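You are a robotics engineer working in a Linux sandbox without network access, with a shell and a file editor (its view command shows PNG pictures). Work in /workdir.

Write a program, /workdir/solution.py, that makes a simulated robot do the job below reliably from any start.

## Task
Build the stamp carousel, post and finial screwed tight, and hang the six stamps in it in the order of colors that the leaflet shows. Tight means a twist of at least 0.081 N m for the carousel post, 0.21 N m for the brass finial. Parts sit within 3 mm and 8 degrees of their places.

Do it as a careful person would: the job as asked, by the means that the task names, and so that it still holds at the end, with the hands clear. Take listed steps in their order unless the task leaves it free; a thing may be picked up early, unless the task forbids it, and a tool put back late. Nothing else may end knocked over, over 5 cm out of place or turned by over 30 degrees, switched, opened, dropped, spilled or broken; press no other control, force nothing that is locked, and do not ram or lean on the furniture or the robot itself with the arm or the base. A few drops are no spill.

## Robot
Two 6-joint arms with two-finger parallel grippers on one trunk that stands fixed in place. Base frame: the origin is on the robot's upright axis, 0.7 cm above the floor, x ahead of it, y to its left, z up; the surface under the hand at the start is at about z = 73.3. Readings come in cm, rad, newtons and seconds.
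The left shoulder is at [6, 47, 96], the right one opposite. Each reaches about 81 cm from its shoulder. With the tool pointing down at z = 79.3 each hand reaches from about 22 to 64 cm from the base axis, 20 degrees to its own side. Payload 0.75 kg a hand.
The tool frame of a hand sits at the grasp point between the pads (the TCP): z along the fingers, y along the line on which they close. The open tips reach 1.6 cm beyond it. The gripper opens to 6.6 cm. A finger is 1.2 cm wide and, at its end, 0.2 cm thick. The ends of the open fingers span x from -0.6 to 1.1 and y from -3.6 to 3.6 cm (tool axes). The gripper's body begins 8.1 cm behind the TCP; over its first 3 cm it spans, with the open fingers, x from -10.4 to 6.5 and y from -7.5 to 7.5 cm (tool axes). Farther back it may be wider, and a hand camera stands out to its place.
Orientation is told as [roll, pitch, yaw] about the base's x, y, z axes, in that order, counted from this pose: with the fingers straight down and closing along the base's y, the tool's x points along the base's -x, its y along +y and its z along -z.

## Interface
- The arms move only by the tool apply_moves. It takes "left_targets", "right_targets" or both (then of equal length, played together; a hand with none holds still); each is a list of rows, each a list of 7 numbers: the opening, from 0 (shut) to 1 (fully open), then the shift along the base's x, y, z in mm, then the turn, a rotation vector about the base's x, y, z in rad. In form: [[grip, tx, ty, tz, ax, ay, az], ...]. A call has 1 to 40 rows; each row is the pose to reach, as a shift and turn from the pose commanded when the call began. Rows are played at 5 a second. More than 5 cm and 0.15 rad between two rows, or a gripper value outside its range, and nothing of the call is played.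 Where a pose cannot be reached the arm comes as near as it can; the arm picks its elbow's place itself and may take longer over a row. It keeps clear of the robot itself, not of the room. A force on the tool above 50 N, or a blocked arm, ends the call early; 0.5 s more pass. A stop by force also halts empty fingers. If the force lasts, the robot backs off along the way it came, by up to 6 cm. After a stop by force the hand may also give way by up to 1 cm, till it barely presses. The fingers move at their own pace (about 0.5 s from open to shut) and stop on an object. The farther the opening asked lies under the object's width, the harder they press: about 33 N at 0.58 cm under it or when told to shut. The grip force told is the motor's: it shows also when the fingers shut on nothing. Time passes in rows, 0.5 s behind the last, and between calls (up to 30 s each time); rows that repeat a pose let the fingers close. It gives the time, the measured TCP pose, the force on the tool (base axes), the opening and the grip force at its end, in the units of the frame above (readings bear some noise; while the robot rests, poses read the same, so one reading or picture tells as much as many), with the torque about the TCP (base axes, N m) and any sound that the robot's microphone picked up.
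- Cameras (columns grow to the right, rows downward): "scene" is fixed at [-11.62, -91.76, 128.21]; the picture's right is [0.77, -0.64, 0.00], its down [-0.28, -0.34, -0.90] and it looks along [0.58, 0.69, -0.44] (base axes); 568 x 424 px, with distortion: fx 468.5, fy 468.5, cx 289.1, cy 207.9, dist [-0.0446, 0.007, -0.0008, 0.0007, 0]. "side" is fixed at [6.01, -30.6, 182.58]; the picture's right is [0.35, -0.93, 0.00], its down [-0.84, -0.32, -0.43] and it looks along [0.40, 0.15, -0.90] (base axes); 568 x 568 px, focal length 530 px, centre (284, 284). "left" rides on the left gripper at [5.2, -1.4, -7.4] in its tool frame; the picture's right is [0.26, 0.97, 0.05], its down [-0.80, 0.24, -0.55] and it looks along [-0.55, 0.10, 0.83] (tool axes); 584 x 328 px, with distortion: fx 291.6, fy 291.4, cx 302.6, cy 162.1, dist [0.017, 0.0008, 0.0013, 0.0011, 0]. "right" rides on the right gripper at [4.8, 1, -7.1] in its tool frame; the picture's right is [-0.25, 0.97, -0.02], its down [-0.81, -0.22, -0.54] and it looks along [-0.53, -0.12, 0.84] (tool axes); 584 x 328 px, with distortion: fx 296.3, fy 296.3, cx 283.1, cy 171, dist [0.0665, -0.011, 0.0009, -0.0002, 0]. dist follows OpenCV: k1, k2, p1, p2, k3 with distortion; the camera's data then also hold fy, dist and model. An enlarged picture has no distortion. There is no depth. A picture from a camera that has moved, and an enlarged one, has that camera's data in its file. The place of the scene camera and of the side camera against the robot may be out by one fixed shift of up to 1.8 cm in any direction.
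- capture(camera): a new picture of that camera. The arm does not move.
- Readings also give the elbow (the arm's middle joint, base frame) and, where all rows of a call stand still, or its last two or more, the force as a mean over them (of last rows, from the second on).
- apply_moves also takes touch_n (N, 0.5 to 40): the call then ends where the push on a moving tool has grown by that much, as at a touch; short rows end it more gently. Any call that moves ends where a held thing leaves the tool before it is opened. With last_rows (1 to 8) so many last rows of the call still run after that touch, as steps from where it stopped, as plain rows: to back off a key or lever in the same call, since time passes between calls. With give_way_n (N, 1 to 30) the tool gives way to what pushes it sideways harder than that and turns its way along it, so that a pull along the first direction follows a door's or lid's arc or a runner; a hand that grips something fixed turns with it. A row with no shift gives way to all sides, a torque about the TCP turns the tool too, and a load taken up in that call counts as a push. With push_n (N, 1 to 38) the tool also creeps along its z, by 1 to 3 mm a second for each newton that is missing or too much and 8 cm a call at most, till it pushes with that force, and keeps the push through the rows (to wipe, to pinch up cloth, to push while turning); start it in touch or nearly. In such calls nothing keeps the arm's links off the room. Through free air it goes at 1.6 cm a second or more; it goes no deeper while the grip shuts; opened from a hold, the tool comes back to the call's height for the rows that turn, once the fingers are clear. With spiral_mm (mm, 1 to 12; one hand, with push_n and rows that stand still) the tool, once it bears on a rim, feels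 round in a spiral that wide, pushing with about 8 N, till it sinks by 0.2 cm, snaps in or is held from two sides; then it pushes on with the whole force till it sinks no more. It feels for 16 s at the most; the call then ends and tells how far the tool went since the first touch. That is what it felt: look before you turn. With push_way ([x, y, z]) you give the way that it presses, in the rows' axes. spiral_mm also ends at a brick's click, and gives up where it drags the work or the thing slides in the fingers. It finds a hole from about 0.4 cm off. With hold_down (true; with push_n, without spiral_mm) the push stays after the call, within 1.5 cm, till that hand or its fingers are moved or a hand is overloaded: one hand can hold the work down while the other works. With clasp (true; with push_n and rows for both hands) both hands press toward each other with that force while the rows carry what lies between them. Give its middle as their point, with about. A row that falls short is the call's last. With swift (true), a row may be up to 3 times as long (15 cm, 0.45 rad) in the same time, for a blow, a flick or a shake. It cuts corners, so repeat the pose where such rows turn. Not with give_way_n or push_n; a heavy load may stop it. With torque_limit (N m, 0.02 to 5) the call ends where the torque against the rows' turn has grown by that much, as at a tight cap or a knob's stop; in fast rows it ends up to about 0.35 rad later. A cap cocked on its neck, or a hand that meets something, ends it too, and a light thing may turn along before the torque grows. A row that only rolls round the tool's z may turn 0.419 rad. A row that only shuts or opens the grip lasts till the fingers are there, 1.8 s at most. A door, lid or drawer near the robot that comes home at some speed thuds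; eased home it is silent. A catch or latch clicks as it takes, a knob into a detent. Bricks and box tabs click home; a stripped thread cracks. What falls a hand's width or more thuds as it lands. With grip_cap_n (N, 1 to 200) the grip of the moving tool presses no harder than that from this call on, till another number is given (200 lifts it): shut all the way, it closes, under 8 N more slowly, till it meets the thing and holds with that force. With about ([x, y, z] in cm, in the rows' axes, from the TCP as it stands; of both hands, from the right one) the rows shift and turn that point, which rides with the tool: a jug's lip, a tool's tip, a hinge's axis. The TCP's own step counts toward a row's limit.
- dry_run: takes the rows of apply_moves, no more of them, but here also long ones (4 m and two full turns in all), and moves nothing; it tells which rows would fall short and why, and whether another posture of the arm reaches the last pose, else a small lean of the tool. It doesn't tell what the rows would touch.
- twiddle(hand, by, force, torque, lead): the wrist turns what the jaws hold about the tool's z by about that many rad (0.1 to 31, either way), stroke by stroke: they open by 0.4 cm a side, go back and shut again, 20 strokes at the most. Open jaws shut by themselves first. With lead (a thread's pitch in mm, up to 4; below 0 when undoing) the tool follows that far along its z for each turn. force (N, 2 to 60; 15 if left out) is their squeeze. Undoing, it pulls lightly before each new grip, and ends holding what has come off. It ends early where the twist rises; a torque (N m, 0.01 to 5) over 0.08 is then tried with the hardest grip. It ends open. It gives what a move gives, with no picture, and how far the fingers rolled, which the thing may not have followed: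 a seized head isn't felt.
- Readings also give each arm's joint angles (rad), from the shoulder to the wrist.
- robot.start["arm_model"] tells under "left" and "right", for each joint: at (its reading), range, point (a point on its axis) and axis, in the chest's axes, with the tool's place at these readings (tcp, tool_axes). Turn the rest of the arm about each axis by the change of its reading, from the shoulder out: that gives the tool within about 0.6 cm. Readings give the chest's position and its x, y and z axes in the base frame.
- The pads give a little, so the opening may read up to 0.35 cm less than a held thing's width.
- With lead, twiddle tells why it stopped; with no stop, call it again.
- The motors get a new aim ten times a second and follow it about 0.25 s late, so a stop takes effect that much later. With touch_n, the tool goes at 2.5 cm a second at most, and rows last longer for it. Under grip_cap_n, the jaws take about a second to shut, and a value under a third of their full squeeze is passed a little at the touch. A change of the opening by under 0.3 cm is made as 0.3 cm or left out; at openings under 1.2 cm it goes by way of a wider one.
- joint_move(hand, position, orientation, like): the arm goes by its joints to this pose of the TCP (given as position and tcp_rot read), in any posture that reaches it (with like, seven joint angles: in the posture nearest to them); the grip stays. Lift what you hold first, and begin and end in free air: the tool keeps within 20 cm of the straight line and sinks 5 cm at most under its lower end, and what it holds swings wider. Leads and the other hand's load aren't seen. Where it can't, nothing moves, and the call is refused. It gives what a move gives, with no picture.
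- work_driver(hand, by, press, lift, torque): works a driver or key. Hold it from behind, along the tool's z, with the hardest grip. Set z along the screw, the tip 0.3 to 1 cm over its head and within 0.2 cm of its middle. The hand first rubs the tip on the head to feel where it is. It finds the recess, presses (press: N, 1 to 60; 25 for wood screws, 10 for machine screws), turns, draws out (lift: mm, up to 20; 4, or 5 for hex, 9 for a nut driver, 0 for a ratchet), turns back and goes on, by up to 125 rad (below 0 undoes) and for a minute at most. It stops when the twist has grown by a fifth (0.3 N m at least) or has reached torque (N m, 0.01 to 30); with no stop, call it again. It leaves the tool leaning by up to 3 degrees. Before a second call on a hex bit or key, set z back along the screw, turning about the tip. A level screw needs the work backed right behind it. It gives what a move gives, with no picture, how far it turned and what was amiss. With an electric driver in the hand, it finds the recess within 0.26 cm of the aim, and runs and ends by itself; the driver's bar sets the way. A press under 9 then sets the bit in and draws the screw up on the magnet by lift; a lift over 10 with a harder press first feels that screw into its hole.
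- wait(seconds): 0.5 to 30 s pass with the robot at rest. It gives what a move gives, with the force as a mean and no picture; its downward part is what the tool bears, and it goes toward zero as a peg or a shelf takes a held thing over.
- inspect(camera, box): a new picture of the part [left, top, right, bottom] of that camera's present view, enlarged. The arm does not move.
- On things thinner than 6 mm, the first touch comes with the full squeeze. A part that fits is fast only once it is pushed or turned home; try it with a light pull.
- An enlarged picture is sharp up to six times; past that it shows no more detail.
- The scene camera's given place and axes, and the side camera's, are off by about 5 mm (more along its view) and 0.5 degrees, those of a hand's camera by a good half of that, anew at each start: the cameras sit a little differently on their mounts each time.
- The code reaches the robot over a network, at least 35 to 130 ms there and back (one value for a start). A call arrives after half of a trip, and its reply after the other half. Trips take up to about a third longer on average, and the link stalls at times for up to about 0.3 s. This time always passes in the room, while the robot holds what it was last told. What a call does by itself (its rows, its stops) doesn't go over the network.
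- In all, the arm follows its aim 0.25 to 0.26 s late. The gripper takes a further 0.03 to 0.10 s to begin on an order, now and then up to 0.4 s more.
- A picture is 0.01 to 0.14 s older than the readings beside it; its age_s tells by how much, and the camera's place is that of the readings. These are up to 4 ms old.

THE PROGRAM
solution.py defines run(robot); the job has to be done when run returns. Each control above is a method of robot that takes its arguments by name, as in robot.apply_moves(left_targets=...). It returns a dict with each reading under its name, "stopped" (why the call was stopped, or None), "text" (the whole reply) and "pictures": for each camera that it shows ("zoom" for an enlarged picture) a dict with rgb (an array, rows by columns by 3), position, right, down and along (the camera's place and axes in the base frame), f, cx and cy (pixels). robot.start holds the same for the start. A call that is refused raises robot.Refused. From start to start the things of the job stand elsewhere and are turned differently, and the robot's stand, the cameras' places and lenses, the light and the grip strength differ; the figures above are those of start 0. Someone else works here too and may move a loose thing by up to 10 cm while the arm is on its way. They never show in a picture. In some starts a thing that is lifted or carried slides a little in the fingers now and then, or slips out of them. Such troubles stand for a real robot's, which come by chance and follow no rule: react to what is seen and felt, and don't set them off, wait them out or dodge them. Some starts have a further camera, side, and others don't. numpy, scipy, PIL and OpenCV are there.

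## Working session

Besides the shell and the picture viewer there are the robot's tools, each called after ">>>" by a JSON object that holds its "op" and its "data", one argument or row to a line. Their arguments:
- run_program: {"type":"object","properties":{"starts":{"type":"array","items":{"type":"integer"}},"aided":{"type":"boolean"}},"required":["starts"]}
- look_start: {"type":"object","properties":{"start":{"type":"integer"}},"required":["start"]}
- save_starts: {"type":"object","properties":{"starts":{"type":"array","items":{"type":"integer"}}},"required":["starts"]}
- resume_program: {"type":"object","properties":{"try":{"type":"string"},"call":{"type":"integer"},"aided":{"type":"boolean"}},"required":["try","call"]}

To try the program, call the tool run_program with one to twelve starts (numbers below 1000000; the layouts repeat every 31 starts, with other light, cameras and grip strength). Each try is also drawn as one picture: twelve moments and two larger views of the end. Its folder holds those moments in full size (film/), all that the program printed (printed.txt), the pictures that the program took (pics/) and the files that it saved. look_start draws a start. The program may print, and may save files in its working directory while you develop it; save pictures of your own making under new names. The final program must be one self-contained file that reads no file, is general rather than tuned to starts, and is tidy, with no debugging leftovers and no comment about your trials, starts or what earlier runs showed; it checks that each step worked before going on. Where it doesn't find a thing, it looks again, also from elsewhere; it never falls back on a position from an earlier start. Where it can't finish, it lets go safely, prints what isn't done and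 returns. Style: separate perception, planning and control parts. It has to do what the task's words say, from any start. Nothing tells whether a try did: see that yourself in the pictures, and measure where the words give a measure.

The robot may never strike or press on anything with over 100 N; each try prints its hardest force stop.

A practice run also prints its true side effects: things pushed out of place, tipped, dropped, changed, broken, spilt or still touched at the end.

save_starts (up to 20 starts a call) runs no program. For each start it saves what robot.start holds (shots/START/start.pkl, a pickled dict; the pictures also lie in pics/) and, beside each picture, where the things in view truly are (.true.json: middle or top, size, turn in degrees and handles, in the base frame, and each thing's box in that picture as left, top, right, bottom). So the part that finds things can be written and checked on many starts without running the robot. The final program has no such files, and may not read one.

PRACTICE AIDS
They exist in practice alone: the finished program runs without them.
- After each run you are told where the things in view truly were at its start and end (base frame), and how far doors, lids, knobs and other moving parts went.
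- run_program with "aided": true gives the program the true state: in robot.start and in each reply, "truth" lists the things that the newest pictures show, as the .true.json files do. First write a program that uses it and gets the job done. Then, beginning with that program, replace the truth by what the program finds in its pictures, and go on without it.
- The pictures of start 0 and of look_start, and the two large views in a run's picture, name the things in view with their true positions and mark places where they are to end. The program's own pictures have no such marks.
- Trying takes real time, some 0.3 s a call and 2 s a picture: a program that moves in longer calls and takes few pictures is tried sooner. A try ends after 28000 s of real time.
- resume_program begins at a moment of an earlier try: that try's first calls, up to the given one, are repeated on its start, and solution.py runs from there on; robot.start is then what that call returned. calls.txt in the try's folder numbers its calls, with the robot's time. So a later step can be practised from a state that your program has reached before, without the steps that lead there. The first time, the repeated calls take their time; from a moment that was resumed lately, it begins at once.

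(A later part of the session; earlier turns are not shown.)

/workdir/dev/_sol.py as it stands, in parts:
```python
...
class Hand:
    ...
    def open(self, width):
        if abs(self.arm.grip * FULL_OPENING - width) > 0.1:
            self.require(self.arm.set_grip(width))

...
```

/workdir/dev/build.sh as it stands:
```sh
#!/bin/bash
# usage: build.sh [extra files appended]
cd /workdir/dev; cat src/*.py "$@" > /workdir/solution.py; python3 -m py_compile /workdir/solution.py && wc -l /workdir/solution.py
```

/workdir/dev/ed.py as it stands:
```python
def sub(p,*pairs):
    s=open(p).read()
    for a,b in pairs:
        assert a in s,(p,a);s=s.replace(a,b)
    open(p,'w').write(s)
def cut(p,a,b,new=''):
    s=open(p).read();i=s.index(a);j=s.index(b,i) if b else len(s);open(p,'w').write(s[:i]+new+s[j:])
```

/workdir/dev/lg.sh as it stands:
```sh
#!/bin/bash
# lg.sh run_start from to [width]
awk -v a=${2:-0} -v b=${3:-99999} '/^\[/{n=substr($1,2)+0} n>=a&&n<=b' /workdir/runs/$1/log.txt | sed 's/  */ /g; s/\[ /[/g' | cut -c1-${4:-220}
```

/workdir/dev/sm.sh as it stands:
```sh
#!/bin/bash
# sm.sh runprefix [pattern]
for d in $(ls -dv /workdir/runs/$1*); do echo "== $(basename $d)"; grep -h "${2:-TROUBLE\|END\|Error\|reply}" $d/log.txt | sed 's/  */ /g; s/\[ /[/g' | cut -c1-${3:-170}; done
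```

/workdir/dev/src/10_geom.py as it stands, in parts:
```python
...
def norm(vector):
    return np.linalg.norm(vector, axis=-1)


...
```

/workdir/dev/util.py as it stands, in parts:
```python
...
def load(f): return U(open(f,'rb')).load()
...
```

```bash
cd /workdir/dev && cat > chk.py <<'E'
import sys,numpy as np
w=lambda a,p:(a+p/2)%p-p/2
for line in sys.stdin:
    v=line.split()
    if not v: continue
    s=v[0];v=np.array(v[1:],float)
    fz,pz,nz=v[:3];d=v[3:7];S=v[7:].reshape(6,3)
    sc=(d[2]-fz)/12.15
    rel=S[:,:2]-d[:2];a=np.degrees(np.arctan2(rel[:,1],rel[:,0]));da=w(a-d[3],60)
    off=np.hypot(np.radians(da)*52*sc,(np.linalg.norm(rel,axis=1)-5.2*sc)*10)
    print(s,'scale %.2f'%sc,'worst mm %.1f'%off.max(),'yaw %d'%abs(w(S[:,2]-(a-da)-90,180)).max(),'order',(np.diff(a)%360/60).round().astype(int),'post %.2f finial %.2f'%((pz-fz)/sc,(nz-d[2])/sc))
E
python3 chk.py <<'E'
100 76.2 83.2 89.8 30.8 -6.2 88.0 109 27.5 -10 139 32.5 -10.9 -160 35.7 -7.1 -101 34.1 -2.3 139 29.1 -1.4 -161 25.8 -5.3 -101
101 76.1 82.8 89.0 32.0 -6.2 87.3 141 31.2 -11 -8 35.8 -9.2 50 36.5 -4.5 111 32.8 -1.5 171 28.3 -3.2 -129 27.5 -8 112
102 76.1 83.9 91.0 39.5 -9.1 89.1 24 38.9 -14.7 174 44 -12.4 51 44.6 -6.9 -67 40.2 -3.6 174 35 -5.8 54 34.4 -11.3 112
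103 76.0 82.6 88.7 35.8 -7.4 87.1 101 32.1 -10.5 -49 36.6 -12.1 -169 40.2 -9 -109 39.3 -4.3 131 34.9 -2.8 -169 31.2 -5.9 -107
104 75.3 82.1 88.3 40 -10.1 86.7 52 37.1 -13.9 -38 41.8 -14.6 -157 44.8 -10.7 82 43.1 -6.1 143 38.2 -5.6 -158 35.2 -9.4 -99
105 76.1 82.8 88.9 36.5 -9.8 87.3 -163 35.4 -14.5 169 40 -13.1 -134 41.1 -8.4 -73 37.6 -5.1 167 33 -6.5 -135 31.9 -11.1 106
106 76.4 83.3 89.6 37.2 -10.1 87.9 -82 33.3 -13.2 129 38 -15 8 41.8 -11.9 -112 41.1 -7 127 36.5 -5.3 9 32.7 -8.3 -112
107 75.5 83.2 90.2 37.4 -7.2 88.3 -66 34.2 -11.7 144 39.6 -12.3 24 42.9 -7.7 -96 40.5 -2.7 -34 35.1 -2.2 -155 31.9 -6.7 -96
108 74.9 81.9 88.3 34.1 -5.7 86.6 20 33.1 -10.6 170 37.9 -8.9 -130 38.8 -4 110 34.9 -0.8 170 30.3 -2.5 49 29.4 -7.3 -69
109 75.3 82.4 88.9 34.4 -7 87.1 174 31.4 -11.1 145 36.4 -11.6 24 39.4 -7.4 -96 37.3 -2.9 144 32.3 -2.4 -156 29.3 -6.5 84
110 76.2 83.3 89.7 36.9 -6.9 88.0 127 34.9 -11.5 158 39.9 -10.9 37 41.9 -6.3 -83 38.9 -2.3 -23 33.9 -2.9 -143 31.8 -7.5 -83
111 76.2 83.1 89.5 37.8 -4.5 87.8 71 36.2 -9.2 -19 41.1 -8.2 -140 42.7 -3.5 -79 39.5 0.2 -19 34.6 -0.7 -141 32.9 -5.4 100
E
ls ../runs/053_start108/film ../runs/053_start108/pics | head -40
```

```text
100 scale 0.97 worst mm 0.9 yaw 1 order [1 1 1 1 1] post 7.21 finial 1.85
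101 scale 0.92 worst mm 0.9 yaw 1 order [1 1 1 1 1] post 7.27 finial 1.84
102 scale 1.07 worst mm 1.2 yaw 3 order [1 1 1 1 1] post 7.29 finial 1.78
103 scale 0.91 worst mm 1.2 yaw 2 order [1 1 1 1 1] post 7.22 finial 1.75
104 scale 0.94 worst mm 1.8 yaw 1 order [1 1 1 1 1] post 7.25 finial 1.71
105 scale 0.92 worst mm 1.0 yaw 2 order [1 1 1 1 1] post 7.27 finial 1.74
106 scale 0.95 worst mm 1.2 yaw 1 order [1 1 1 1 1] post 7.29 finial 1.80
107 scale 1.05 worst mm 1.4 yaw 2 order [1 1 1 1 1] post 7.31 finial 1.80
108 scale 0.96 worst mm 1.3 yaw 1 order [1 1 1 1 1] post 7.27 finial 1.77
109 scale 0.97 worst mm 1.3 yaw 1 order [1 1 1 1 1] post 7.31 finial 1.85
110 scale 0.97 worst mm 0.9 yaw 1 order [1 1 1 1 1] post 7.31 finial 1.75
111 scale 0.95 worst mm 0.8 yaw 2 order [1 1 1 1 1] post 7.23 finial 1.78
../runs/053_start108/film:
00_0s.png
01_43s.png
02_86s.png
03_146s.png
04_209s.png
05_305s.png
06_420s.png
07_581s.png
08_753s.png
09_932s.png
10_1093s.png
11_1255s.png

../runs/053_start108/pics:
000_left.json
000_left.png
000_right.json
000_right.png
000_scene.json
000_scene.png
000_side.json
000_side.png
009_left.json
009_left.png
013_left.json
013_left.png
017_left.json
017_left.png
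020_left.json
020_left.png
024_left.json
024_left.png
027_left.json
027_left.png
031_left.json
031_left.png
035_left.json
035_left.png
039_left.json
```

View /workdir/runs/053_start111/film.png

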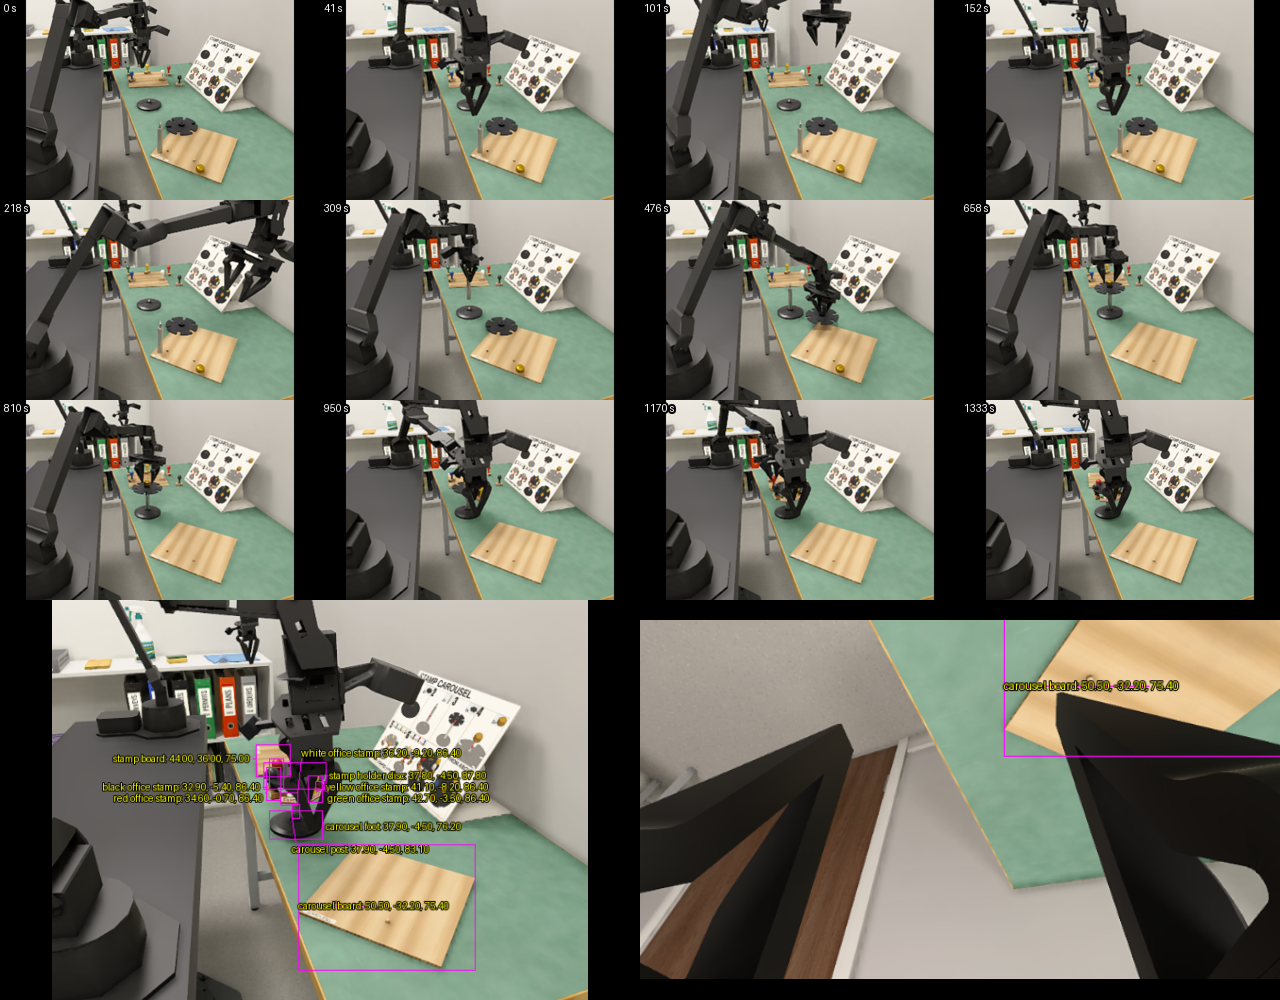

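View /workdir/start0/pics/000_side.png

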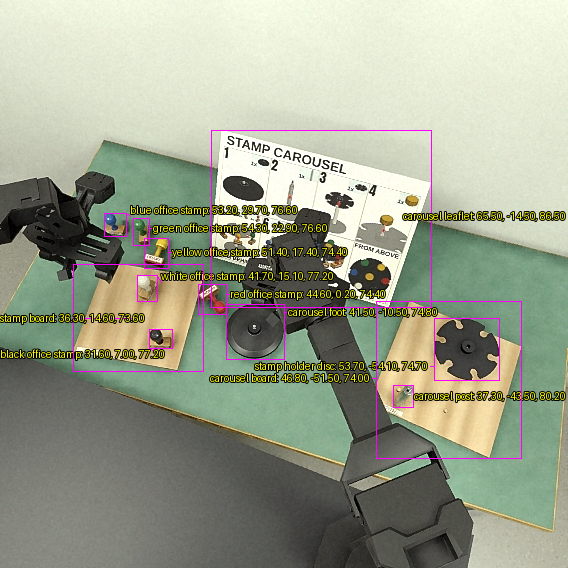

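```bash
cd /workdir/dev && cat ../runs/053_start108/pics/009_left.json; cat > mont.py <<'E'
import sys,glob,json,cv2,numpy as np
tiles=[]
for line in sys.stdin:
    d,x,y,z=line.split();P=np.array([x,y,z],float)
    fs=sorted(glob.glob('/workdir/runs/%s/pics/*_[lr]*.json'%d),key=lambda f:int(f.split('/')[-1].split('_')[0]))
    J=[json.load(open(f)) for f in fs]
    def proj(j,p):
        v=p-np.array(j['position']);z=v@j['along'];return np.stack([v@j['right']/z*j['f']+j['cx'],v@j['down']/z*j['f']+j['cy']],-1)
    k=min(range(2,22),key=lambda k:J[k]['down'][2]*-1 if False else -abs(J[k]['down'][2]))
    a=cv2.imread(fs[k][:-4]+'png')
    if J[k]['down'][2]>0: a=a[::-1,::-1]
    a=cv2.resize(a[:,100:484],(234,200))
    best=min(range(len(fs)-9,len(fs)),key=lambda k:np.linalg.norm(proj(J[k],P)-[292,110]))
    g=np.linspace(8,-8,200);G=P+np.stack([*np.meshgrid(g,g,indexing='ij'),np.full((200,200),1.0)],-1)
    b=cv2.remap(cv2.imread(fs[best][:-4]+'png'),proj(J[best],G).astype(np.float32),None,cv2.INTER_LINEAR)
    t=np.ascontiguousarray(np.hstack([a,b]));cv2.putText(t,d.split('start')[1],(2,16),0,.6,(0,0,255),2);tiles.append(t)
while len(tiles)%3: tiles.append(tiles[0]*0)
cv2.imwrite('/workdir/view/order.png',np.vstack([np.hstack(tiles[i:i+3]) for i in range(0,len(tiles),3)]))
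E
python3 mont.py <<'E'
053_start100 30.8 -6.2 88.0
053_start101 32.0 -6.2 87.3
053_start102 39.5 -9.1 89.1
053_start103 35.8 -7.4 87.1
053_start104 40 -10.1 86.7
053_start105 36.5 -9.8 87.3
053_start106 37.2 -10.1 87.9
053_start107 37.4 -7.2 88.3
053_start108 34.1 -5.7 86.6
053_start109 34.4 -7 87.1
053_start110 36.9 -6.9 88.0
053_start111 37.8 -4.5 87.8
E
```

```text
{"position": [22.83, 23.46, 112.45], "right": [-0.26, 0.4036, -0.8772], "down": [0.3583, 0.8839, 0.3005], "along": [0.8967, -0.2361, -0.3745], "f": 299.1, "cx": 276.0, "cy": 161.5, "fy": 298.2, "dist": [0.0638, -0.0216, 0.0005, 0.0006, 0], "model": "radial", "age_s": 0.128}
```

View /workdir/view/order.png

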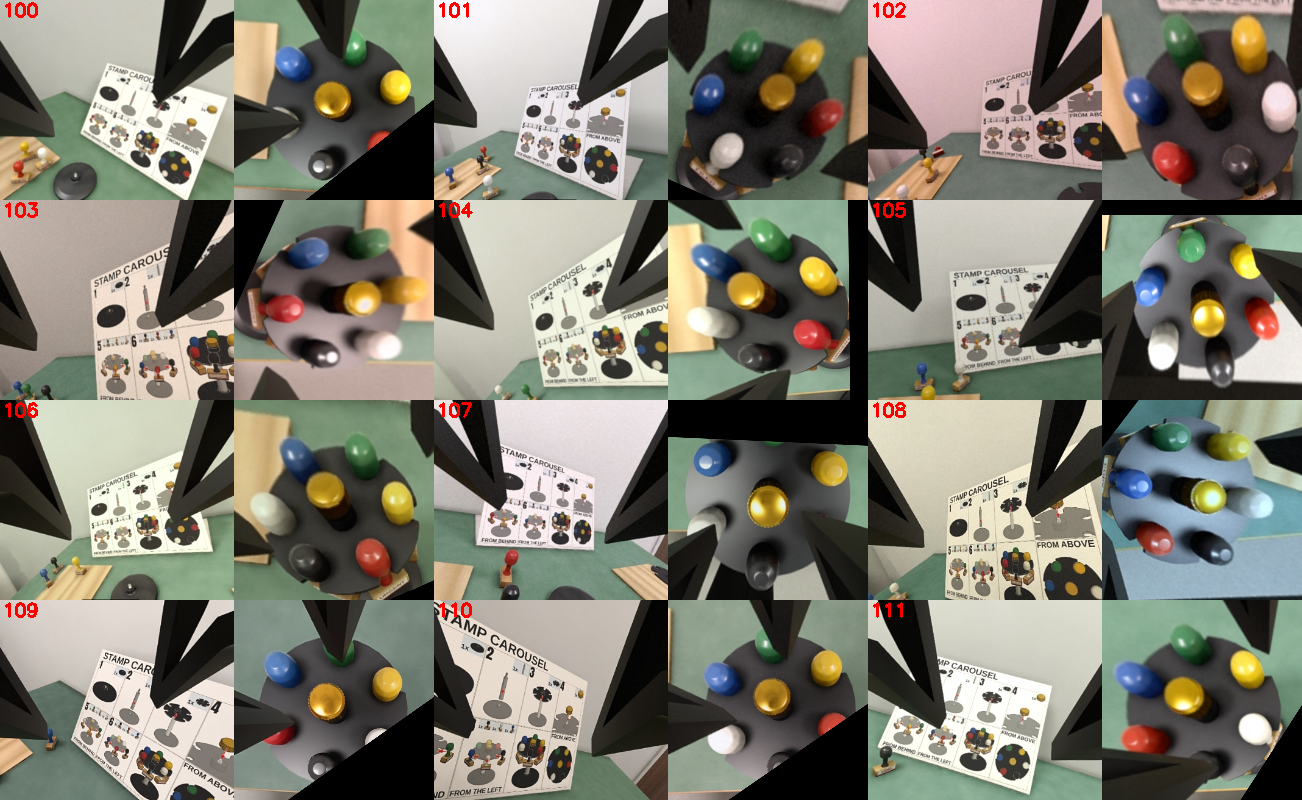

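```bash
cd /workdir/dev && python3 - <<'E'
from ed import *
sub('mont.py',('''tiles=[]
''','''tiles=[]
sift=cv2.SIFT_create(1500)
def pics(d): return sorted(glob.glob('/workdir/runs/%s/pics/*_[lr]*.json'%d),key=lambda f:int(f.split('/')[-1].split('_')[0]))
f0=pics('053_start107');f0=max(f0[2:22],key=lambda f:abs(json.load(open(f))['down'][2]))
r=cv2.imread(f0[:-4]+'png')
if json.load(open(f0))['down'][2]>0: r=r[::-1,::-1].copy()
c=(np.array([[492,441],[595,462],[594,550],[472,545]])-[434,400])*1.64+[100,0]
ref=cv2.warpPerspective(r,cv2.getPerspectiveTransform(c.astype(np.float32),np.float32([[0,0],[420,0],[420,300],[0,300]])),(420,300))
K,D=sift.detectAndCompute(ref,None)
def panel(fs):
    out=[]
    for f in fs[2:22]:
        im=cv2.resize(cv2.imread(f[:-4]+'png'),None,fx=2,fy=2);k,d=sift.detectAndCompute(im,None)
        m=[a for a,b in cv2.BFMatcher().knnMatch(d,D,2) if a.distance<.75*b.distance]
        if len(m)<25: continue
        H,ok=cv2.findHomography(np.float32([k[a.queryIdx].pt for a in m]),np.float32([K[a.trainIdx].pt for a in m]),cv2.RANSAC,2)
        if ok.sum()>22: out.append(cv2.warpPerspective(im,H,(420,300))[150:300,290:420])
    out=sorted(out,key=lambda o:-o.mean())[:7]
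    return cv2.resize(np.median(out,0).astype(np.uint8),(174,200))
'''),("    a=cv2.resize(a[:,100:484],(234,200))\n","    a=panel(fs)\n"))
E
python3 mont.py <<'E'
053_start100 30.8 -6.2 88.0
053_start101 32.0 -6.2 87.3
053_start102 39.5 -9.1 89.1
053_start103 35.8 -7.4 87.1
053_start104 40 -10.1 86.7
053_start105 36.5 -9.8 87.3
053_start106 37.2 -10.1 87.9
053_start107 37.4 -7.2 88.3
053_start108 34.1 -5.7 86.6
053_start109 34.4 -7 87.1
053_start110 36.9 -6.9 88.0
053_start111 37.8 -4.5 87.8
E
```

```text
(no output)
```

View /workdir/view/order.png

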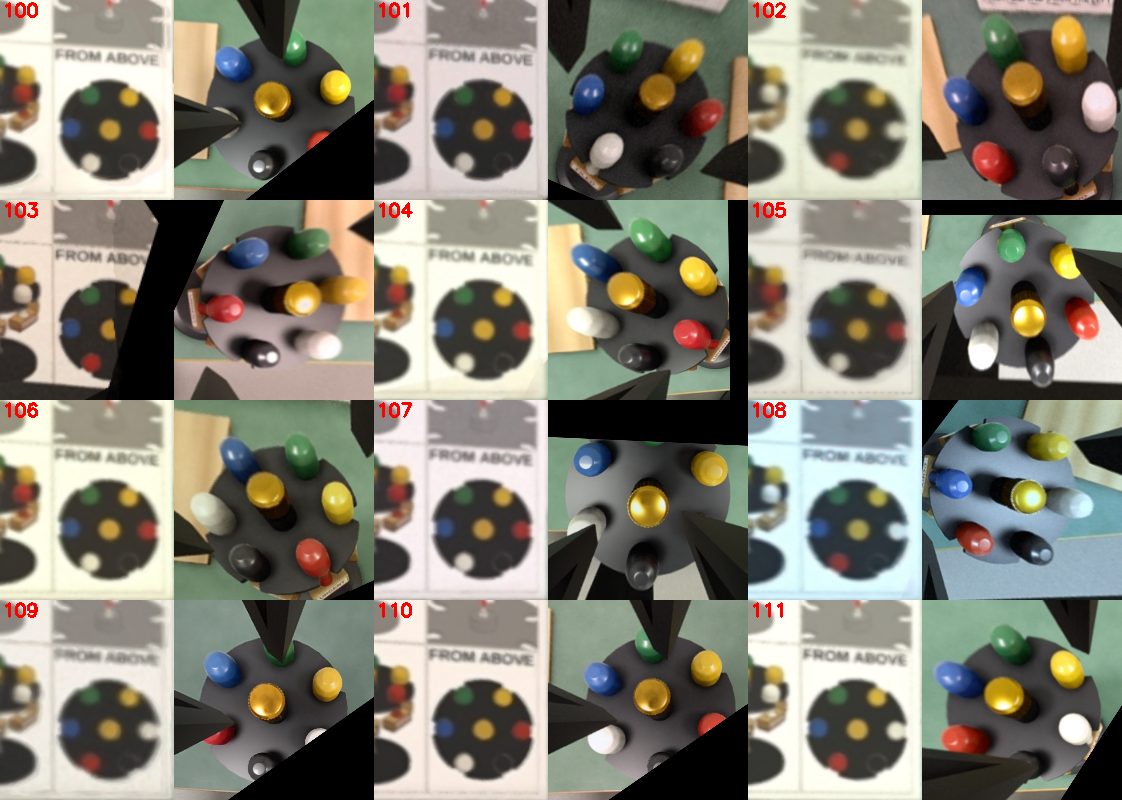

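View /workdir/runs/053_start103/film.png

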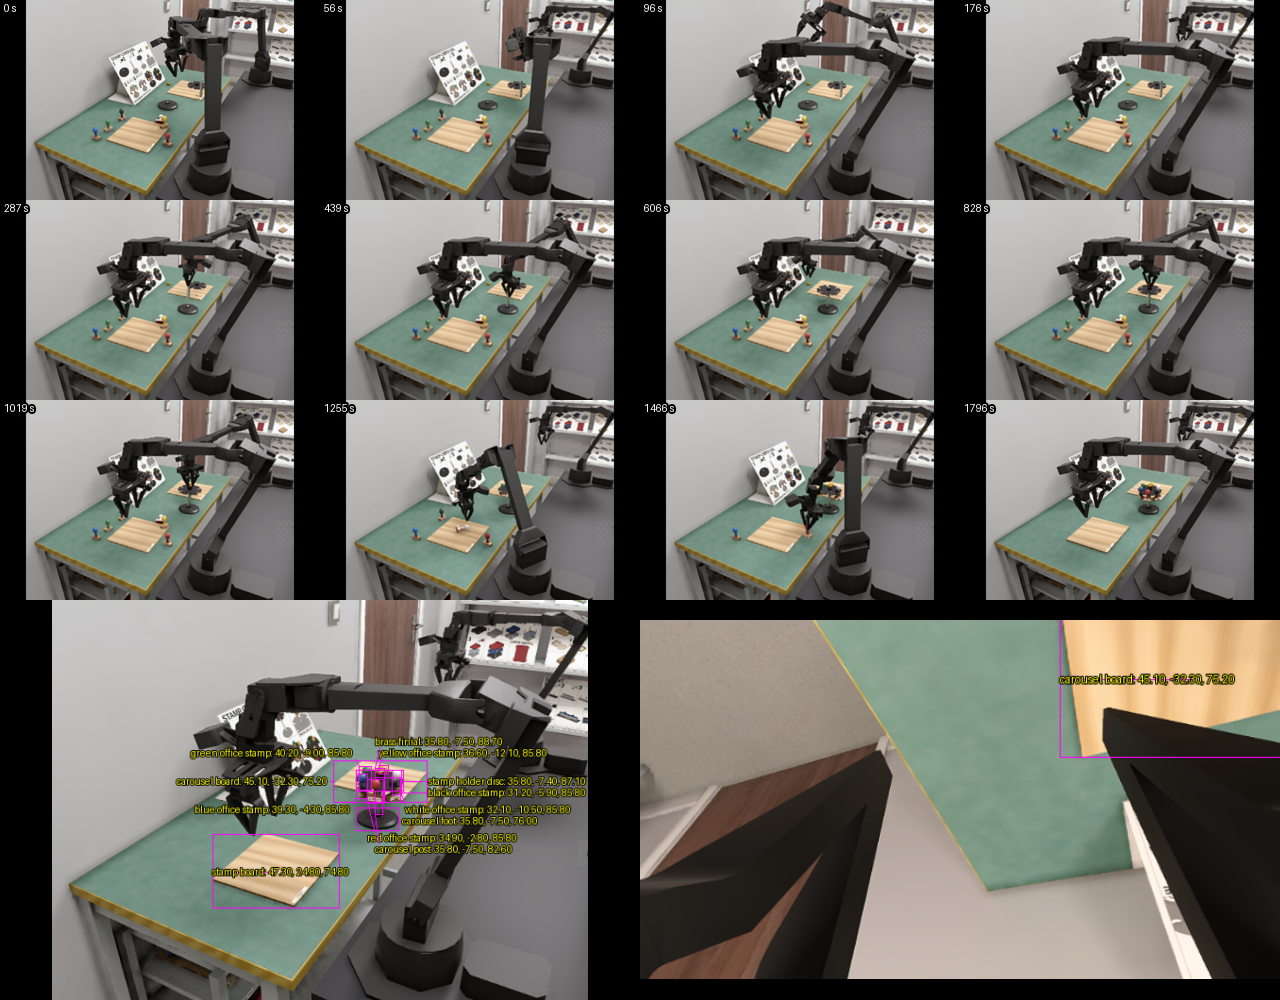

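```bash
cd /workdir/dev && cp ../solution.py final_053.py && ./build.sh h_log.py h2.py
```

```text
2711 /workdir/solution.py
```

>>> {"op": "run_program", "data": {
  "starts": [103,104,82,83,84,86,88,89],
  "aided": true
}}

```text
start 103: the program ran to its end; ended at 1333 s after 955 calls; force stops 0; side effects: none; picture: runs/054_start103/film.png
truly, at the start (base frame, cm): carousel foot middle [48.2, -6.3, 76.0], turned -5.0 degrees; stamp holder disc middle [43.6, -39.7, 75.8], turned 85.0 degrees; white office stamp middle [43.9, 9.9, 75.6], turned 21.0 degrees; yellow office stamp middle [39.0, 15.1, 78.2], turned -120.0 degrees; green office stamp middle [61.6, 29.5, 77.6], turned -120.0 degrees; blue office stamp middle [62.1, 37.6, 77.6], turned -173.0 degrees; red office stamp middle [31.5, 26.1, 77.6], turned -7.0 degrees; black office stamp middle [62.0, 18.1, 77.6], turned -95.0 degrees; carousel post middle [35.4, -25.0, 80.9], turned 125.0 degrees; brass finial middle [61.1, -32.4, 75.4], turned 68.0 degrees; stamp board middle [47.0, 24.8, 74.8], turned -87.0 degrees; carousel board middle [45.1, -32.4, 75.2], turned -90.0 degrees
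truly, at the end (base frame, cm): carousel foot middle [35.9, -7.7, 76.0], turned -33.0 degrees; stamp holder disc middle [35.8, -7.7, 87.1], turned 92.0 degrees; white office stamp middle [31.8, -10.2, 85.8], turned -58.0 degrees; yellow office stamp middle [36.0, -12.4, 85.8], turned -177.0 degrees; green office stamp middle [40.1, -9.9, 85.8], turned -117.0 degrees; blue office stamp middle [39.9, -5.1, 85.8], turned 123.0 degrees; red office stamp middle [35.7, -2.9, 85.8], turned -176.0 degrees; black office stamp middle [31.6, -5.4, 85.8], turned -120.0 degrees; carousel post middle [35.9, -7.7, 82.6], turned -157.0 degrees; brass finial middle [35.9, -7.7, 88.7], turned 37.0 degrees; carousel board middle [45.1, -32.4, 75.2], turned -90.0 degrees; stamp board middle [47.5, 24.5, 74.8], turned -87.0 degrees
left: [] worst mm/yaw/tilt [1.2 2.  0. ] order [1 1 1 1 1]

start 104: the program ran to its end; ended at 1608 s after 1135 calls; force stops 0; side effects: none; picture: runs/054_start104/film.png
truly, at the start (base frame, cm): carousel foot middle [52.4, -10.7, 75.3], turned 10.0 degrees; stamp holder disc middle [58.9, -28.1, 75.1], turned 20.0 degrees; red office stamp middle [47.2, 36.5, 77.0], turned -25.0 degrees; yellow office stamp middle [33.6, 13.9, 77.0], turned 124.0 degrees; green office stamp middle [63.3, 15.8, 77.0], turned 73.0 degrees; blue office stamp middle [42.8, 6.2, 74.9], turned 17.0 degrees; white office stamp middle [62.7, 32.5, 77.0], turned 178.0 degrees; black office stamp middle [32.9, 25.6, 77.0], turned 61.0 degrees; carousel post middle [47.4, -26.7, 80.4], turned -142.0 degrees; brass finial middle [45.2, -52.0, 74.7], turned 77.0 degrees; stamp board middle [48.3, 22.3, 74.1], turned -86.0 degrees; carousel board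 middle [55.3, -35.4, 74.5], turned -81.0 degrees
truly, at the end (base frame, cm): carousel foot middle [39.6, -9.8, 75.3], turned -18.0 degrees; stamp holder disc middle [39.6, -9.7, 86.7], turned 53.0 degrees; red office stamp middle [36.7, -13.7, 85.3], turned 143.0 degrees; yellow office stamp middle [41.5, -14.2, 85.3], turned -156.0 degrees; green office stamp middle [44.4, -10.3, 85.3], turned 83.0 degrees; blue office stamp middle [42.5, -5.8, 85.3], turned 145.0 degrees; white office stamp middle [37.6, -5.3, 85.3], turned -156.0 degrees; black office stamp middle [34.8, -9.2, 85.3], turned -97.0 degrees; carousel post middle [39.6, -9.8, 82.1], turned -56.0 degrees; brass finial middle [39.6, -9.8, 88.3], turned -13.0 degrees; carousel board middle [55.3, -35.4, 74.5], turned -81.0 degrees; stamp board middle [48.1, 22.7, 74.1], turned -86.0 degrees
left: [] worst mm/yaw/tilt [1.3 2.  0. ] order [1 1 1 1 1]

start 82: the program ran to its end; ended at 1207 s after 823 calls; force stops 0; side effects: none; picture: runs/054_start82/film.png
truly, at the start (base frame, cm): carousel foot middle [48.4, -8.4, 75.1], turned 50.0 degrees; stamp holder disc middle [56.1, -43.8, 75.0], turned 60.0 degrees; red office stamp middle [40.4, 23.2, 77.6], turned 124.0 degrees; yellow office stamp middle [55.2, 35.6, 77.0], turned 155.0 degrees; green office stamp middle [32.7, 24.1, 77.6], turned -115.0 degrees; blue office stamp middle [48.2, 37.2, 77.0], turned -73.0 degrees; white office stamp middle [52.3, 9.6, 77.0], turned -111.0 degrees; black office stamp middle [26.8, 4.5, 77.0], turned 69.0 degrees; carousel post middle [40.4, -30.0, 80.8], turned -65.0 degrees; brass finial middle [58.7, -31.8, 75.2], turned -115.0 degrees; stamp board middle [40.7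, 22.5, 73.8], turned -83.0 degrees
truly, at the end (base frame, cm): carousel foot middle [35.7, -7.7, 75.1], turned 44.0 degrees; stamp holder disc middle [35.7, -7.7, 87.9], turned 119.0 degrees; red office stamp middle [32.9, -12.3, 86.3], turned 151.0 degrees; yellow office stamp middle [38.3, -12.5, 86.3], turned -151.0 degrees; green office stamp middle [41.1, -7.7, 86.3], turned 88.0 degrees; blue office stamp middle [38.4, -3.0, 86.3], turned 149.0 degrees; white office stamp middle [33.0, -3.0, 86.3], turned -151.0 degrees; black office stamp middle [30.2, -7.6, 86.3], turned -91.0 degrees; carousel post middle [35.7, -7.7, 82.7], turned 120.0 degrees; brass finial middle [35.7, -7.7, 89.7], turned -77.0 degrees; carousel board middle [48.8, -40.0, 74.3], turned -86.0 degrees; stamp board middle [40.7, 22.5, 73.8], turned -83.0 degrees
left: [] worst mm/yaw/tilt [1. 2. 0.] order [1 1 1 1 1]

start 83: the program ran to its end; ended at 1502 s after 1037 calls; force stops 0; side effects: none; picture: runs/054_start83/film.png
truly, at the start (base frame, cm): carousel foot middle [45.5, -6.7, 75.1], turned 129.0 degrees; stamp holder disc middle [33.2, -42.6, 74.9], turned -74.0 degrees; red office stamp middle [30.1, 33.5, 74.7], turned -137.0 degrees; yellow office stamp middle [31.5, 13.0, 76.9], turned 105.0 degrees; green office stamp middle [48.8, 10.7, 76.9], turned 79.0 degrees; blue office stamp middle [48.7, 31.3, 77.4], turned -122.0 degrees; white office stamp middle [37.0, 13.1, 74.7], turned 123.0 degrees; black office stamp middle [37.3, 28.5, 77.4], turned -13.0 degrees; carousel post middle [39.8, -25.3, 80.4], turned -3.0 degrees; brass finial middle [44.8, -28.9, 75.1], turned -77.0 degrees; stamp board middle [44.4, 27.4, 73.8], turned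 -101.0 degrees
truly, at the end (base frame, cm): carousel foot middle [33.6, -6.8, 75.1], turned 115.0 degrees; stamp holder disc middle [33.6, -6.8, 87.1], turned 17.0 degrees; red office stamp middle [32.5, -11.8, 85.7], turned -12.0 degrees; yellow office stamp middle [37.3, -10.3, 85.7], turned -132.0 degrees; green office stamp middle [38.5, -5.2, 85.7], turned 107.0 degrees; blue office stamp middle [34.7, -1.7, 85.7], turned 168.0 degrees; white office stamp middle [29.8, -3.3, 85.7], turned -132.0 degrees; black office stamp middle [28.7, -8.3, 85.7], turned 108.0 degrees; carousel post middle [33.6, -6.8, 82.3], turned 100.0 degrees; brass finial middle [33.6, -6.8, 88.9], turned -138.0 degrees; carousel board middle [43.1, -36.1, 74.3], turned -110.0 degrees; stamp board middle [44.4, 27.4, 73.8], turned -101.0 degrees
left: [] worst mm/yaw/tilt [1.1 1.  0. ] order [1 1 1 1 1]

start 84: the program ran to its end; ended at 1640 s after 1221 calls; force stops 0; side effects: none; picture: runs/054_start84/film.png
truly, at the start (base frame, cm): carousel foot middle [39.4, -8.9, 74.8], turned -21.0 degrees; stamp holder disc middle [44.8, -29.2, 74.7], turned 71.0 degrees; red office stamp middle [48.5, 20.5, 77.2], turned 174.0 degrees; yellow office stamp middle [44.9, 40.8, 77.2], turned -24.0 degrees; green office stamp middle [47.8, 32.5, 77.2], turned 109.0 degrees; blue office stamp middle [26.6, 17.3, 76.6], turned 30.0 degrees; white office stamp middle [28.9, 30.5, 77.2], turned -99.0 degrees; black office stamp middle [56.6, 30.2, 76.6], turned -41.0 degrees; carousel post middle [33.2, -24.3, 80.1], turned -112.0 degrees; brass finial middle [27.8, -28.0, 74.9], turned 130.0 degrees; stamp board middle [39.9, 31.7, 73.6], turned -94.0 degrees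; carousel board middle [40.0, -34.0, 74.1], turned -87.0 degrees; carousel leaflet middle [69.1, -3.3, 86.6], turned -91.0 degrees
truly, at the end (base frame, cm): carousel foot middle [31.0, -6.0, 74.8], turned -44.0 degrees; stamp holder disc middle [31.0, -6.0, 86.7], turned 135.0 degrees; red office stamp middle [29.7, -10.9, 85.2], turned 166.0 degrees; yellow office stamp middle [34.5, -9.6, 85.2], turned 45.0 degrees; green office stamp middle [35.9, -4.7, 85.2], turned 105.0 degrees; blue office stamp middle [32.3, -1.1, 85.2], turned 165.0 degrees; white office stamp middle [27.5, -2.4, 85.2], turned -136.0 degrees; black office stamp middle [26.1, -7.3, 85.2], turned -74.0 degrees; carousel post middle [31.0, -6.0, 81.9], turned 121.0 degrees; brass finial middle [31.0, -6.0, 88.4], turned -136.0 degrees; carousel board middle [40.0, -34.0, 74.1], turned -87.0 degrees; stamp board middle [39.9, 31.8, 73.6], turned -94.0 degrees
Trouble the right arm stopped: stopped in row 5 (right hand): the held thing left the tool; the commanded pose is now the measured one
left: [] worst mm/yaw/tilt [0.8 1.  0. ] order [1 1 1 1 1]

start 86: the program ran to its end; ended at 1166 s after 769 calls; force stops 0; side effects: none; picture: runs/054_start86/film.png
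truly, at the start (base frame, cm): carousel foot middle [43.7, -8.1, 75.1], turned -143.0 degrees; stamp holder disc middle [40.3, -48.4, 75.0], turned 17.0 degrees; red office stamp middle [28.1, 17.6, 76.8], turned -179.0 degrees; yellow office stamp middle [45.3, 20.9, 77.4], turned -92.0 degrees; green office stamp middle [53.1, 35.5, 76.8], turned -8.0 degrees; blue office stamp middle [58.5, 27.4, 76.8], turned -179.0 degrees; white office stamp middle [29.4, 24.1, 76.8], turned -65.0 degrees; black office stamp middle [33.2, 35.8, 76.8], turned 122.0 degrees; carousel post middle [34.2, -37.1, 80.3], turned -46.0 degrees; brass finial middle [50.8, -28.8, 75.1], turned -78.0 degrees; stamp board middle [43.5, 20.5, 73.9], turned -86.0 degrees
truly, at the end (base frame, cm): carousel foot middle [34.6, -7.9, 75.1], turned -158.0 degrees; stamp holder disc middle [34.6, -7.9, 86.6], turned 53.0 degrees; red office stamp middle [31.6, -11.8, 85.2], turned 141.0 degrees; yellow office stamp middle [36.5, -12.4, 85.2], turned -158.0 degrees; green office stamp middle [39.5, -8.6, 85.2], turned 82.0 degrees; blue office stamp middle [37.6, -4.0, 85.2], turned 143.0 degrees; white office stamp middle [32.7, -3.4, 85.2], turned -157.0 degrees; black office stamp middle [29.6, -7.3, 85.2], turned -99.0 degrees; carousel post middle [34.6, -7.9, 82.0], turned 7.0 degrees; brass finial middle [34.6, -7.9, 88.3], turned -33.0 degrees; carousel board middle [43.1, -41.6, 74.3], turned -80.0 degrees; stamp board middle [43.5, 20.5, 73.9], turned -86.0 degrees
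left: [] worst mm/yaw/tilt [1.3 2.  0. ] order [1 1 1 1 1]

start 88: the program ran to its end; ended at 1553 s after 1094 calls; force stops 0; side effects: none; picture: runs/054_start88/film.png
truly, at the start (base frame, cm): carousel foot middle [51.8, -23.3, 74.9], turned 119.0 degrees; stamp holder disc middle [59.9, -59.5, 74.8], turned -146.0 degrees; red office stamp middle [36.7, 7.8, 77.2], turned 120.0 degrees; yellow office stamp middle [47.7, 4.9, 77.2], turned -103.0 degrees; green office stamp middle [55.9, 24.2, 76.7], turned -94.0 degrees; blue office stamp middle [43.2, 22.4, 77.2], turned -170.0 degrees; white office stamp middle [27.1, 23.9, 76.7], turned 95.0 degrees; black office stamp middle [52.5, 4.9, 77.2], turned 153.0 degrees; carousel post middle [42.6, -43.5, 80.2], turned -27.0 degrees; brass finial middle [32.3, -42.6, 74.3], turned 80.0 degrees; stamp board middle [43.0, 15.2, 73.7], turned -86.0 degrees
truly, at the end (base frame, cm): carousel foot middle [31.9, -8.6, 74.9], turned 82.0 degrees; stamp holder disc middle [31.9, -8.6, 86.7], turned -128.0 degrees; red office stamp middle [28.9, -12.6, 85.3], turned 142.0 degrees; yellow office stamp middle [33.8, -13.3, 85.3], turned 22.0 degrees; green office stamp middle [36.9, -9.3, 85.3], turned -98.0 degrees; blue office stamp middle [35.0, -4.6, 85.3], turned 142.0 degrees; white office stamp middle [30.0, -4.0, 85.3], turned -159.0 degrees; black office stamp middle [26.9, -7.9, 85.3], turned 82.0 degrees; carousel post middle [31.9, -8.6, 82.0], turned -171.0 degrees; brass finial middle [31.9, -8.6, 88.5], turned -60.0 degrees; carousel board middle [49.9, -50.1, 74.1], turned -91.0 degrees
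Trouble the right arm stopped: stopped in row 19 (right hand): the held thing left the tool; the commanded pose is now the measured one
left: [] worst mm/yaw/tilt [1.1 1.  0. ] order [1 1 1 1 1]

start 89: the program ran to its end; ended at 1677 s after 1231 calls; force stops 0; side effects: none; picture: runs/054_start89/film.png
truly, at the start (base frame, cm): carousel foot middle [48.4, -7.5, 75.2], turned 160.0 degrees; stamp holder disc middle [46.3, -50.8, 75.1], turned -87.0 degrees; red office stamp middle [62.7, 10.2, 76.9], turned -108.0 degrees; yellow office stamp middle [41.3, 13.8, 77.5], turned -88.0 degrees; green office stamp middle [36.6, 28.1, 77.5], turned 108.0 degrees; blue office stamp middle [48.8, 13.1, 77.5], turned 84.0 degrees; white office stamp middle [63.2, 24.2, 76.9], turned 81.0 degrees; black office stamp middle [38.5, 22.1, 77.5], turned 7.0 degrees; carousel post middle [34.5, -32.5, 80.4], turned 155.0 degrees; brass finial middle [41.6, -32.3, 75.2], turned -138.0 degrees
truly, at the end (base frame, cm): carousel foot middle [34.2, -5.7, 75.2], turned 15.0 degrees; stamp holder disc middle [34.2, -5.7, 86.8], turned -162.0 degrees; red office stamp middle [29.5, -7.2, 85.4], turned 108.0 degrees; yellow office stamp middle [33.2, -10.5, 85.4], turned 168.0 degrees; green office stamp middle [37.9, -9.0, 85.4], turned -132.0 degrees; blue office stamp middle [39.0, -4.1, 85.4], turned -71.0 degrees; white office stamp middle [35.3, -0.8, 85.4], turned -12.0 degrees; black office stamp middle [30.5, -2.4, 85.4], turned -132.0 degrees; carousel post middle [34.2, -5.7, 82.1], turned -36.0 degrees; brass finial middle [34.2, -5.7, 88.5], turned 71.0 degrees; carousel board middle [41.1, -41.6, 74.4], turned -110.0 degrees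; stamp board middle [46.4, 21.0, 74.0], turned -68.0 degrees
Trouble the green stamp is not seen in the fingers
left: [] worst mm/yaw/tilt [1.3 1.  0. ] order [1 1 1 1 1]
```

```bash
cd /workdir/dev && for s in 103 104 82 83 84 86 88 89; do echo == $s; ./lg.sh 054_start$s 0 99999 400 | grep "turn -\?0\.\|STEP screw\|STEP try" | sed 's/moved \[[^]]*\]//; s/\(turn -\?0\...\)[0-9]*/\1/; s/\[[-0-9. ]* [-0-9. ]*\] foo\[[^]]*\]/ foo/; s/\(pos\|fin\)\[[^,]*,[^,]*,/\1/' | cut -c1-190; done; ./sm.sh 054 "TROUBLE\|Error\|heard\|SITS False" 150
```

```text
== 103
[165] STEP screw the post tight cpu 21
[300] turn 0.19  9 9 8 7 10 13 27 23*  foo/-7/0 pos 82.6]/-130/0
[343] STEP screw the finial tight cpu 23
[547] turn 0.01  4 2 1 1 4 0 4 3 3 3 11 2 5 5 9 3 5 11 5 6 1 11 7 9 7  foo/-24/0 fin 88.8]/178/0
[588] turn 0.30  25 36 28* 36 32* 40 35*  foo/-30/0 fin 88.7]/41/0
[907] STEP try post and finial for tightness cpu 38
[924] turn 0.32  25 45 37*  foo/-33/0 fin 88.7]/37/0
== 104
[167] STEP screw the post tight cpu 25
[300] turn 0.02  5 9 7 6 6 3 9 5 1 2 4 1 4 11 2 5 6 4 6 5 4 4 -2 2 1  foo/-11/0 pos 82.1]/137/0
[346] turn 0.02  4 -2 8 0 2 3 0 3 2 4 4 4 6 4 1 4 3 4 7 1 4 4 0 6 2  foo/-11/0 pos 82.1]/92/0
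[393] turn -0.01  0 5 -2 -3 -2 2 0 0 1 0 1 2 1 1 0 2 -1 1 0 0 -1 1 1 1 -1  foo/-11/0 pos 82.1]/49/0
[442] turn 0.16  3 0 4 4 13 6 11 14 13 14 12 17 14* 14 12 15 15* 21 18*  foo/-12/0 pos 82.1]/-50/0
[484] STEP screw the finial tight cpu 27
[639] turn 0.02  -2 -1 -2 2 -1 9 -1 -2 -1 3 4 4 11 1 1 3 9 2 1 8 3 7 7 1 5  foo/-13/0 fin 88.5]/131/0
[728] turn 0.29  16 16 10 13 17 20 16 26 28 31 27* 31 32*  foo/-18/0 fin 88.3]/-8/0
[1057] STEP try post and finial for tightness cpu 42
[1106] turn 0.28  9 20 22 16 21 13 15 11 22 21 20 25 28 29 22* 31 28* 34 30* 38 30* 36 31*  foo/-18/0 fin 88.3]/-13/0
== 82
[169] STEP screw the post tight cpu 24
[306] turn 0.16  13 19 19*  foo/46/0 pos 82.7]/121/0
[349] STEP screw the finial tight cpu 26
[504] turn 0.34  20 25 25 22 22 22 17 20 21 15 13 11 6 6 1 2 5 14 23 28 30 36 33* 32 28* 33 31* 42 40*  foo/44/0 fin 89.7]/-77/0
[774] STEP try post and finial for tightness cpu 41
[794] turn 0.29  28 30 40 34*  foo/44/0 fin 89.7]/-77/0
== 83
[165] STEP screw the post tight cpu 25
[305] turn 0.21  15 13 15 17 15* 25 24*  foo/125/0 pos 82.3]/111/0
[349] STEP screw the finial tight cpu 27
[490] turn 0.01  1 2 2 2 2 2 8 0 1 1 4 2 5 5 2 1 3 5 11 0 2 9 4 2 5  foo/124/0 fin 89.0]/-49/0
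[569] turn 0.00  2 3 0 1 3 3 2 5 1 3 0 0 5 6 4 4 3 1 6 3 3 3 8 3 3  foo/120/0 fin 88.9]/-19/0
[638] turn 0.28  18 23 31 23* 31 28* 29 30 26* 25 28 24 20 21 15 23 19 18 11 10 17 13 24 27 32 27* 36 29* 38 32*  foo/115/0 fin 88.9]/-134/0
[930] STEP try post and finial for tightness cpu 41
[988] turn 0.12  33 29* 36 30* 31 29* 30 26* 27 31 26* 29 27 26 27 26 24 26 25 23 19 21 19 12 6 6 13 19 23 25  foo/115/0 fin 88.9]/-137/0
[1008] turn 0.30  13 24 36 34*  foo/115/0 fin 88.9]/-138/0
== 84
[163] STEP screw the post tight cpu 26
[281] turn 0.02  0 3 -1 -1 1 6 -1 -1 -1 3 2 0 3 3 1 4 1 0 9 0 0 3 8 0 5  foo/-31/0 pos 82.0]/-55/0
[330] turn 0.00  0 3 4 2 -4 0 0 0 -1 0 -2 1 -1 0 -1 4 -2 0 1 1 0 0 2 0 0  foo/-31/0 pos 81.9]/-134/0
[378] turn 0.02  3 5 4 5 5 3 1 5 4 0 3 4 4 4 3 5 8 7 3 2 -3 -2 2 1 1  foo/-31/0 pos 81.9]/166/0
[427] turn 0.18  8 8 11 11 11 13 18 15* 16 15* 12 12 12 9 14 13* 12 20 19*  foo/-31/0 pos 81.9]/134/0
[561] STEP screw the finial tight cpu 85
[760] turn 0.04  8 1 2 0 0 3 2 2 2 7 0 3 3 4 7 8 6 9 4 8 6 9 3 11 9  foo/-41/0 fin 88.4]/-84/0
[822] turn 0.30  23 29 27 22 27 26 22 19 20 18 16 9 10 2 9 16 19 26 30 24* 32 25* 36 30* 34 28* 41 33*  foo/-44/0 fin 88.4]/-130/0
[1050] STEP try post and finial for tightness cpu 99
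[1105] turn 0.13  33 23* 35 27* 34 30* 27 25 24 22 22 18 15 16 6 11 13 13 12 14 9 8 12 14 17 26 36 25* 35 30*  foo/-44/0 fin 88.4]/-133/0
[1151] turn 0.05  20 36 30* 30 27* 28 29 30 25 26 23 22 20 20 14 18 18 10 -6 -3 0 6 4 9 16 25 32 28*  foo/-44/0 fin 88.4]/-135/0
[1192] turn 0.29  17 33 29* 25 35 27* 22 32 30* 30 29* 26 24 34 31* 36 33*  foo/-44/0 fin 88.4]/-136/0
== 86
[167] STEP screw the post tight cpu 23
[283] turn 0.24  18 17* 33 27*  foo/-152/0 pos 82.0]/14/0
[332] STEP screw the finial tight cpu 24
[459] turn 0.31  15 15 22 21 30 27 30 30* 36 34*  foo/-158/0 fin 88.3]/-33/0
[720] STEP try post and finial for tightness cpu 38
[740] turn 0.29  12 21 39 32*  foo/-158/0 fin 88.3]/-33/0
== 88
[178] STEP screw the post tight cpu 26
[301] turn 0.15  1 4 -1 0 0 5 4 5 0 4 17 16*  foo/128/0 pos 82.0]/-104/0
[429] STEP screw the finial tight cpu 86
[576] turn 0.05  4 1 7 1 5 6 4 5 0 13 2 0 3 2 13 3 13 1 14 18 3 6 12 0 12  foo/104/0 fin 88.6]/75/0
[631] turn 0.07  12 14 11 13 13 11 12 13 13 10 11 8 9 8 9 11 11 14 8 6 14 13 9 9 7  foo/99/0 fin 88.6]/-30/0
[690] turn 0.02  2 2 3 6 3 2 7 6 3 2 4 2 4 11 7 3 4 5 2 1 5 1 13 3 5  foo/93/0 fin 88.5]/174/0
[751] turn 0.12  8 7 6 3 10 9 10 7 8 8 6 16 10 9 8 6 7 12 17 8 21 12 22 19 23  foo/88/0 fin 88.5]/-46/0
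[799] turn 0.29  14 17 12 15 9 15 17 14 16 15 10 11 6 17 32 29* 35 32*  foo/82/0 fin 88.5]/-59/0
[1032] STEP try post and finial for tightness cpu 98
[1065] turn 0.32  8 9 11 10 9 9 15 11 16 17 26 32 26* 41 35*  foo/82/0 fin 88.5]/-60/0
== 89
[168] STEP screw the post tight cpu 23
[346] turn 0.15  15 20 17* 16 16* 15 20 16* 15 17 16* 13 16 17* 19 18*  foo/147/0 pos 82.1]/95/0
[386] STEP screw the finial tight cpu 25
[516] turn 0.03  3 2 0 2 0 3 7 2 5 3 0 0 2 5 6 8 1 3 8 0 8 1 4 6 3  foo/136/0 fin 88.7]/72/0
[627] turn 0.19  15 18 20 17 21 18 18 23 17 20 20 22 23 26 19 22 23 23 24 22 22 17 24 24 21  foo/80/0 fin 88.5]/146/0
[709] turn 0.24  16 23 26 28 29 26 29 22 29 24 32 26* 23 35 28* 26 34 28* 31 27* 31 27* 32 28* 29 33 27* 29 30 26* 31 28* 35 29* 32 25*  foo/44/0 fin 88.5]/104/0
[756] turn 0.30  17 30 25* 15 24 28 32 27* 32 30* 30 26* 38 33*  foo/30/0 fin 88.5]/89/0
[1136] STEP try post and finial for tightness cpu 53
[1201] turn 0.23  7 15 26 27 29 27 26 32 28* 35 31* 23 27 35 30* 36 30* 26 22 28 19 33 29* 29 26* 24 29 30 26* 32 28* 26 33 28*  foo/15/0 fin 88.5]/71/0
== 054_start82
== 054_start83
== 054_start84
[452] TROUBLE the right arm stopped: stopped in row 5 (right hand): the held thing left the tool; the commanded pose is now the measured one
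== 054_start86
== 054_start88
[328] reply apply_moves {} {'stopped': 'stopped in row 19 (right hand): the held thing left the tool; the commanded pose is now the measured one', 'he
[328] TROUBLE the right arm stopped: stopped in row 19 (right hand): the held thing left the tool; the commanded pose is now the measured one
== 054_start89
[793] TROUBLE the green stamp is not seen in the fingers
== 054_start103
== 054_start104
```

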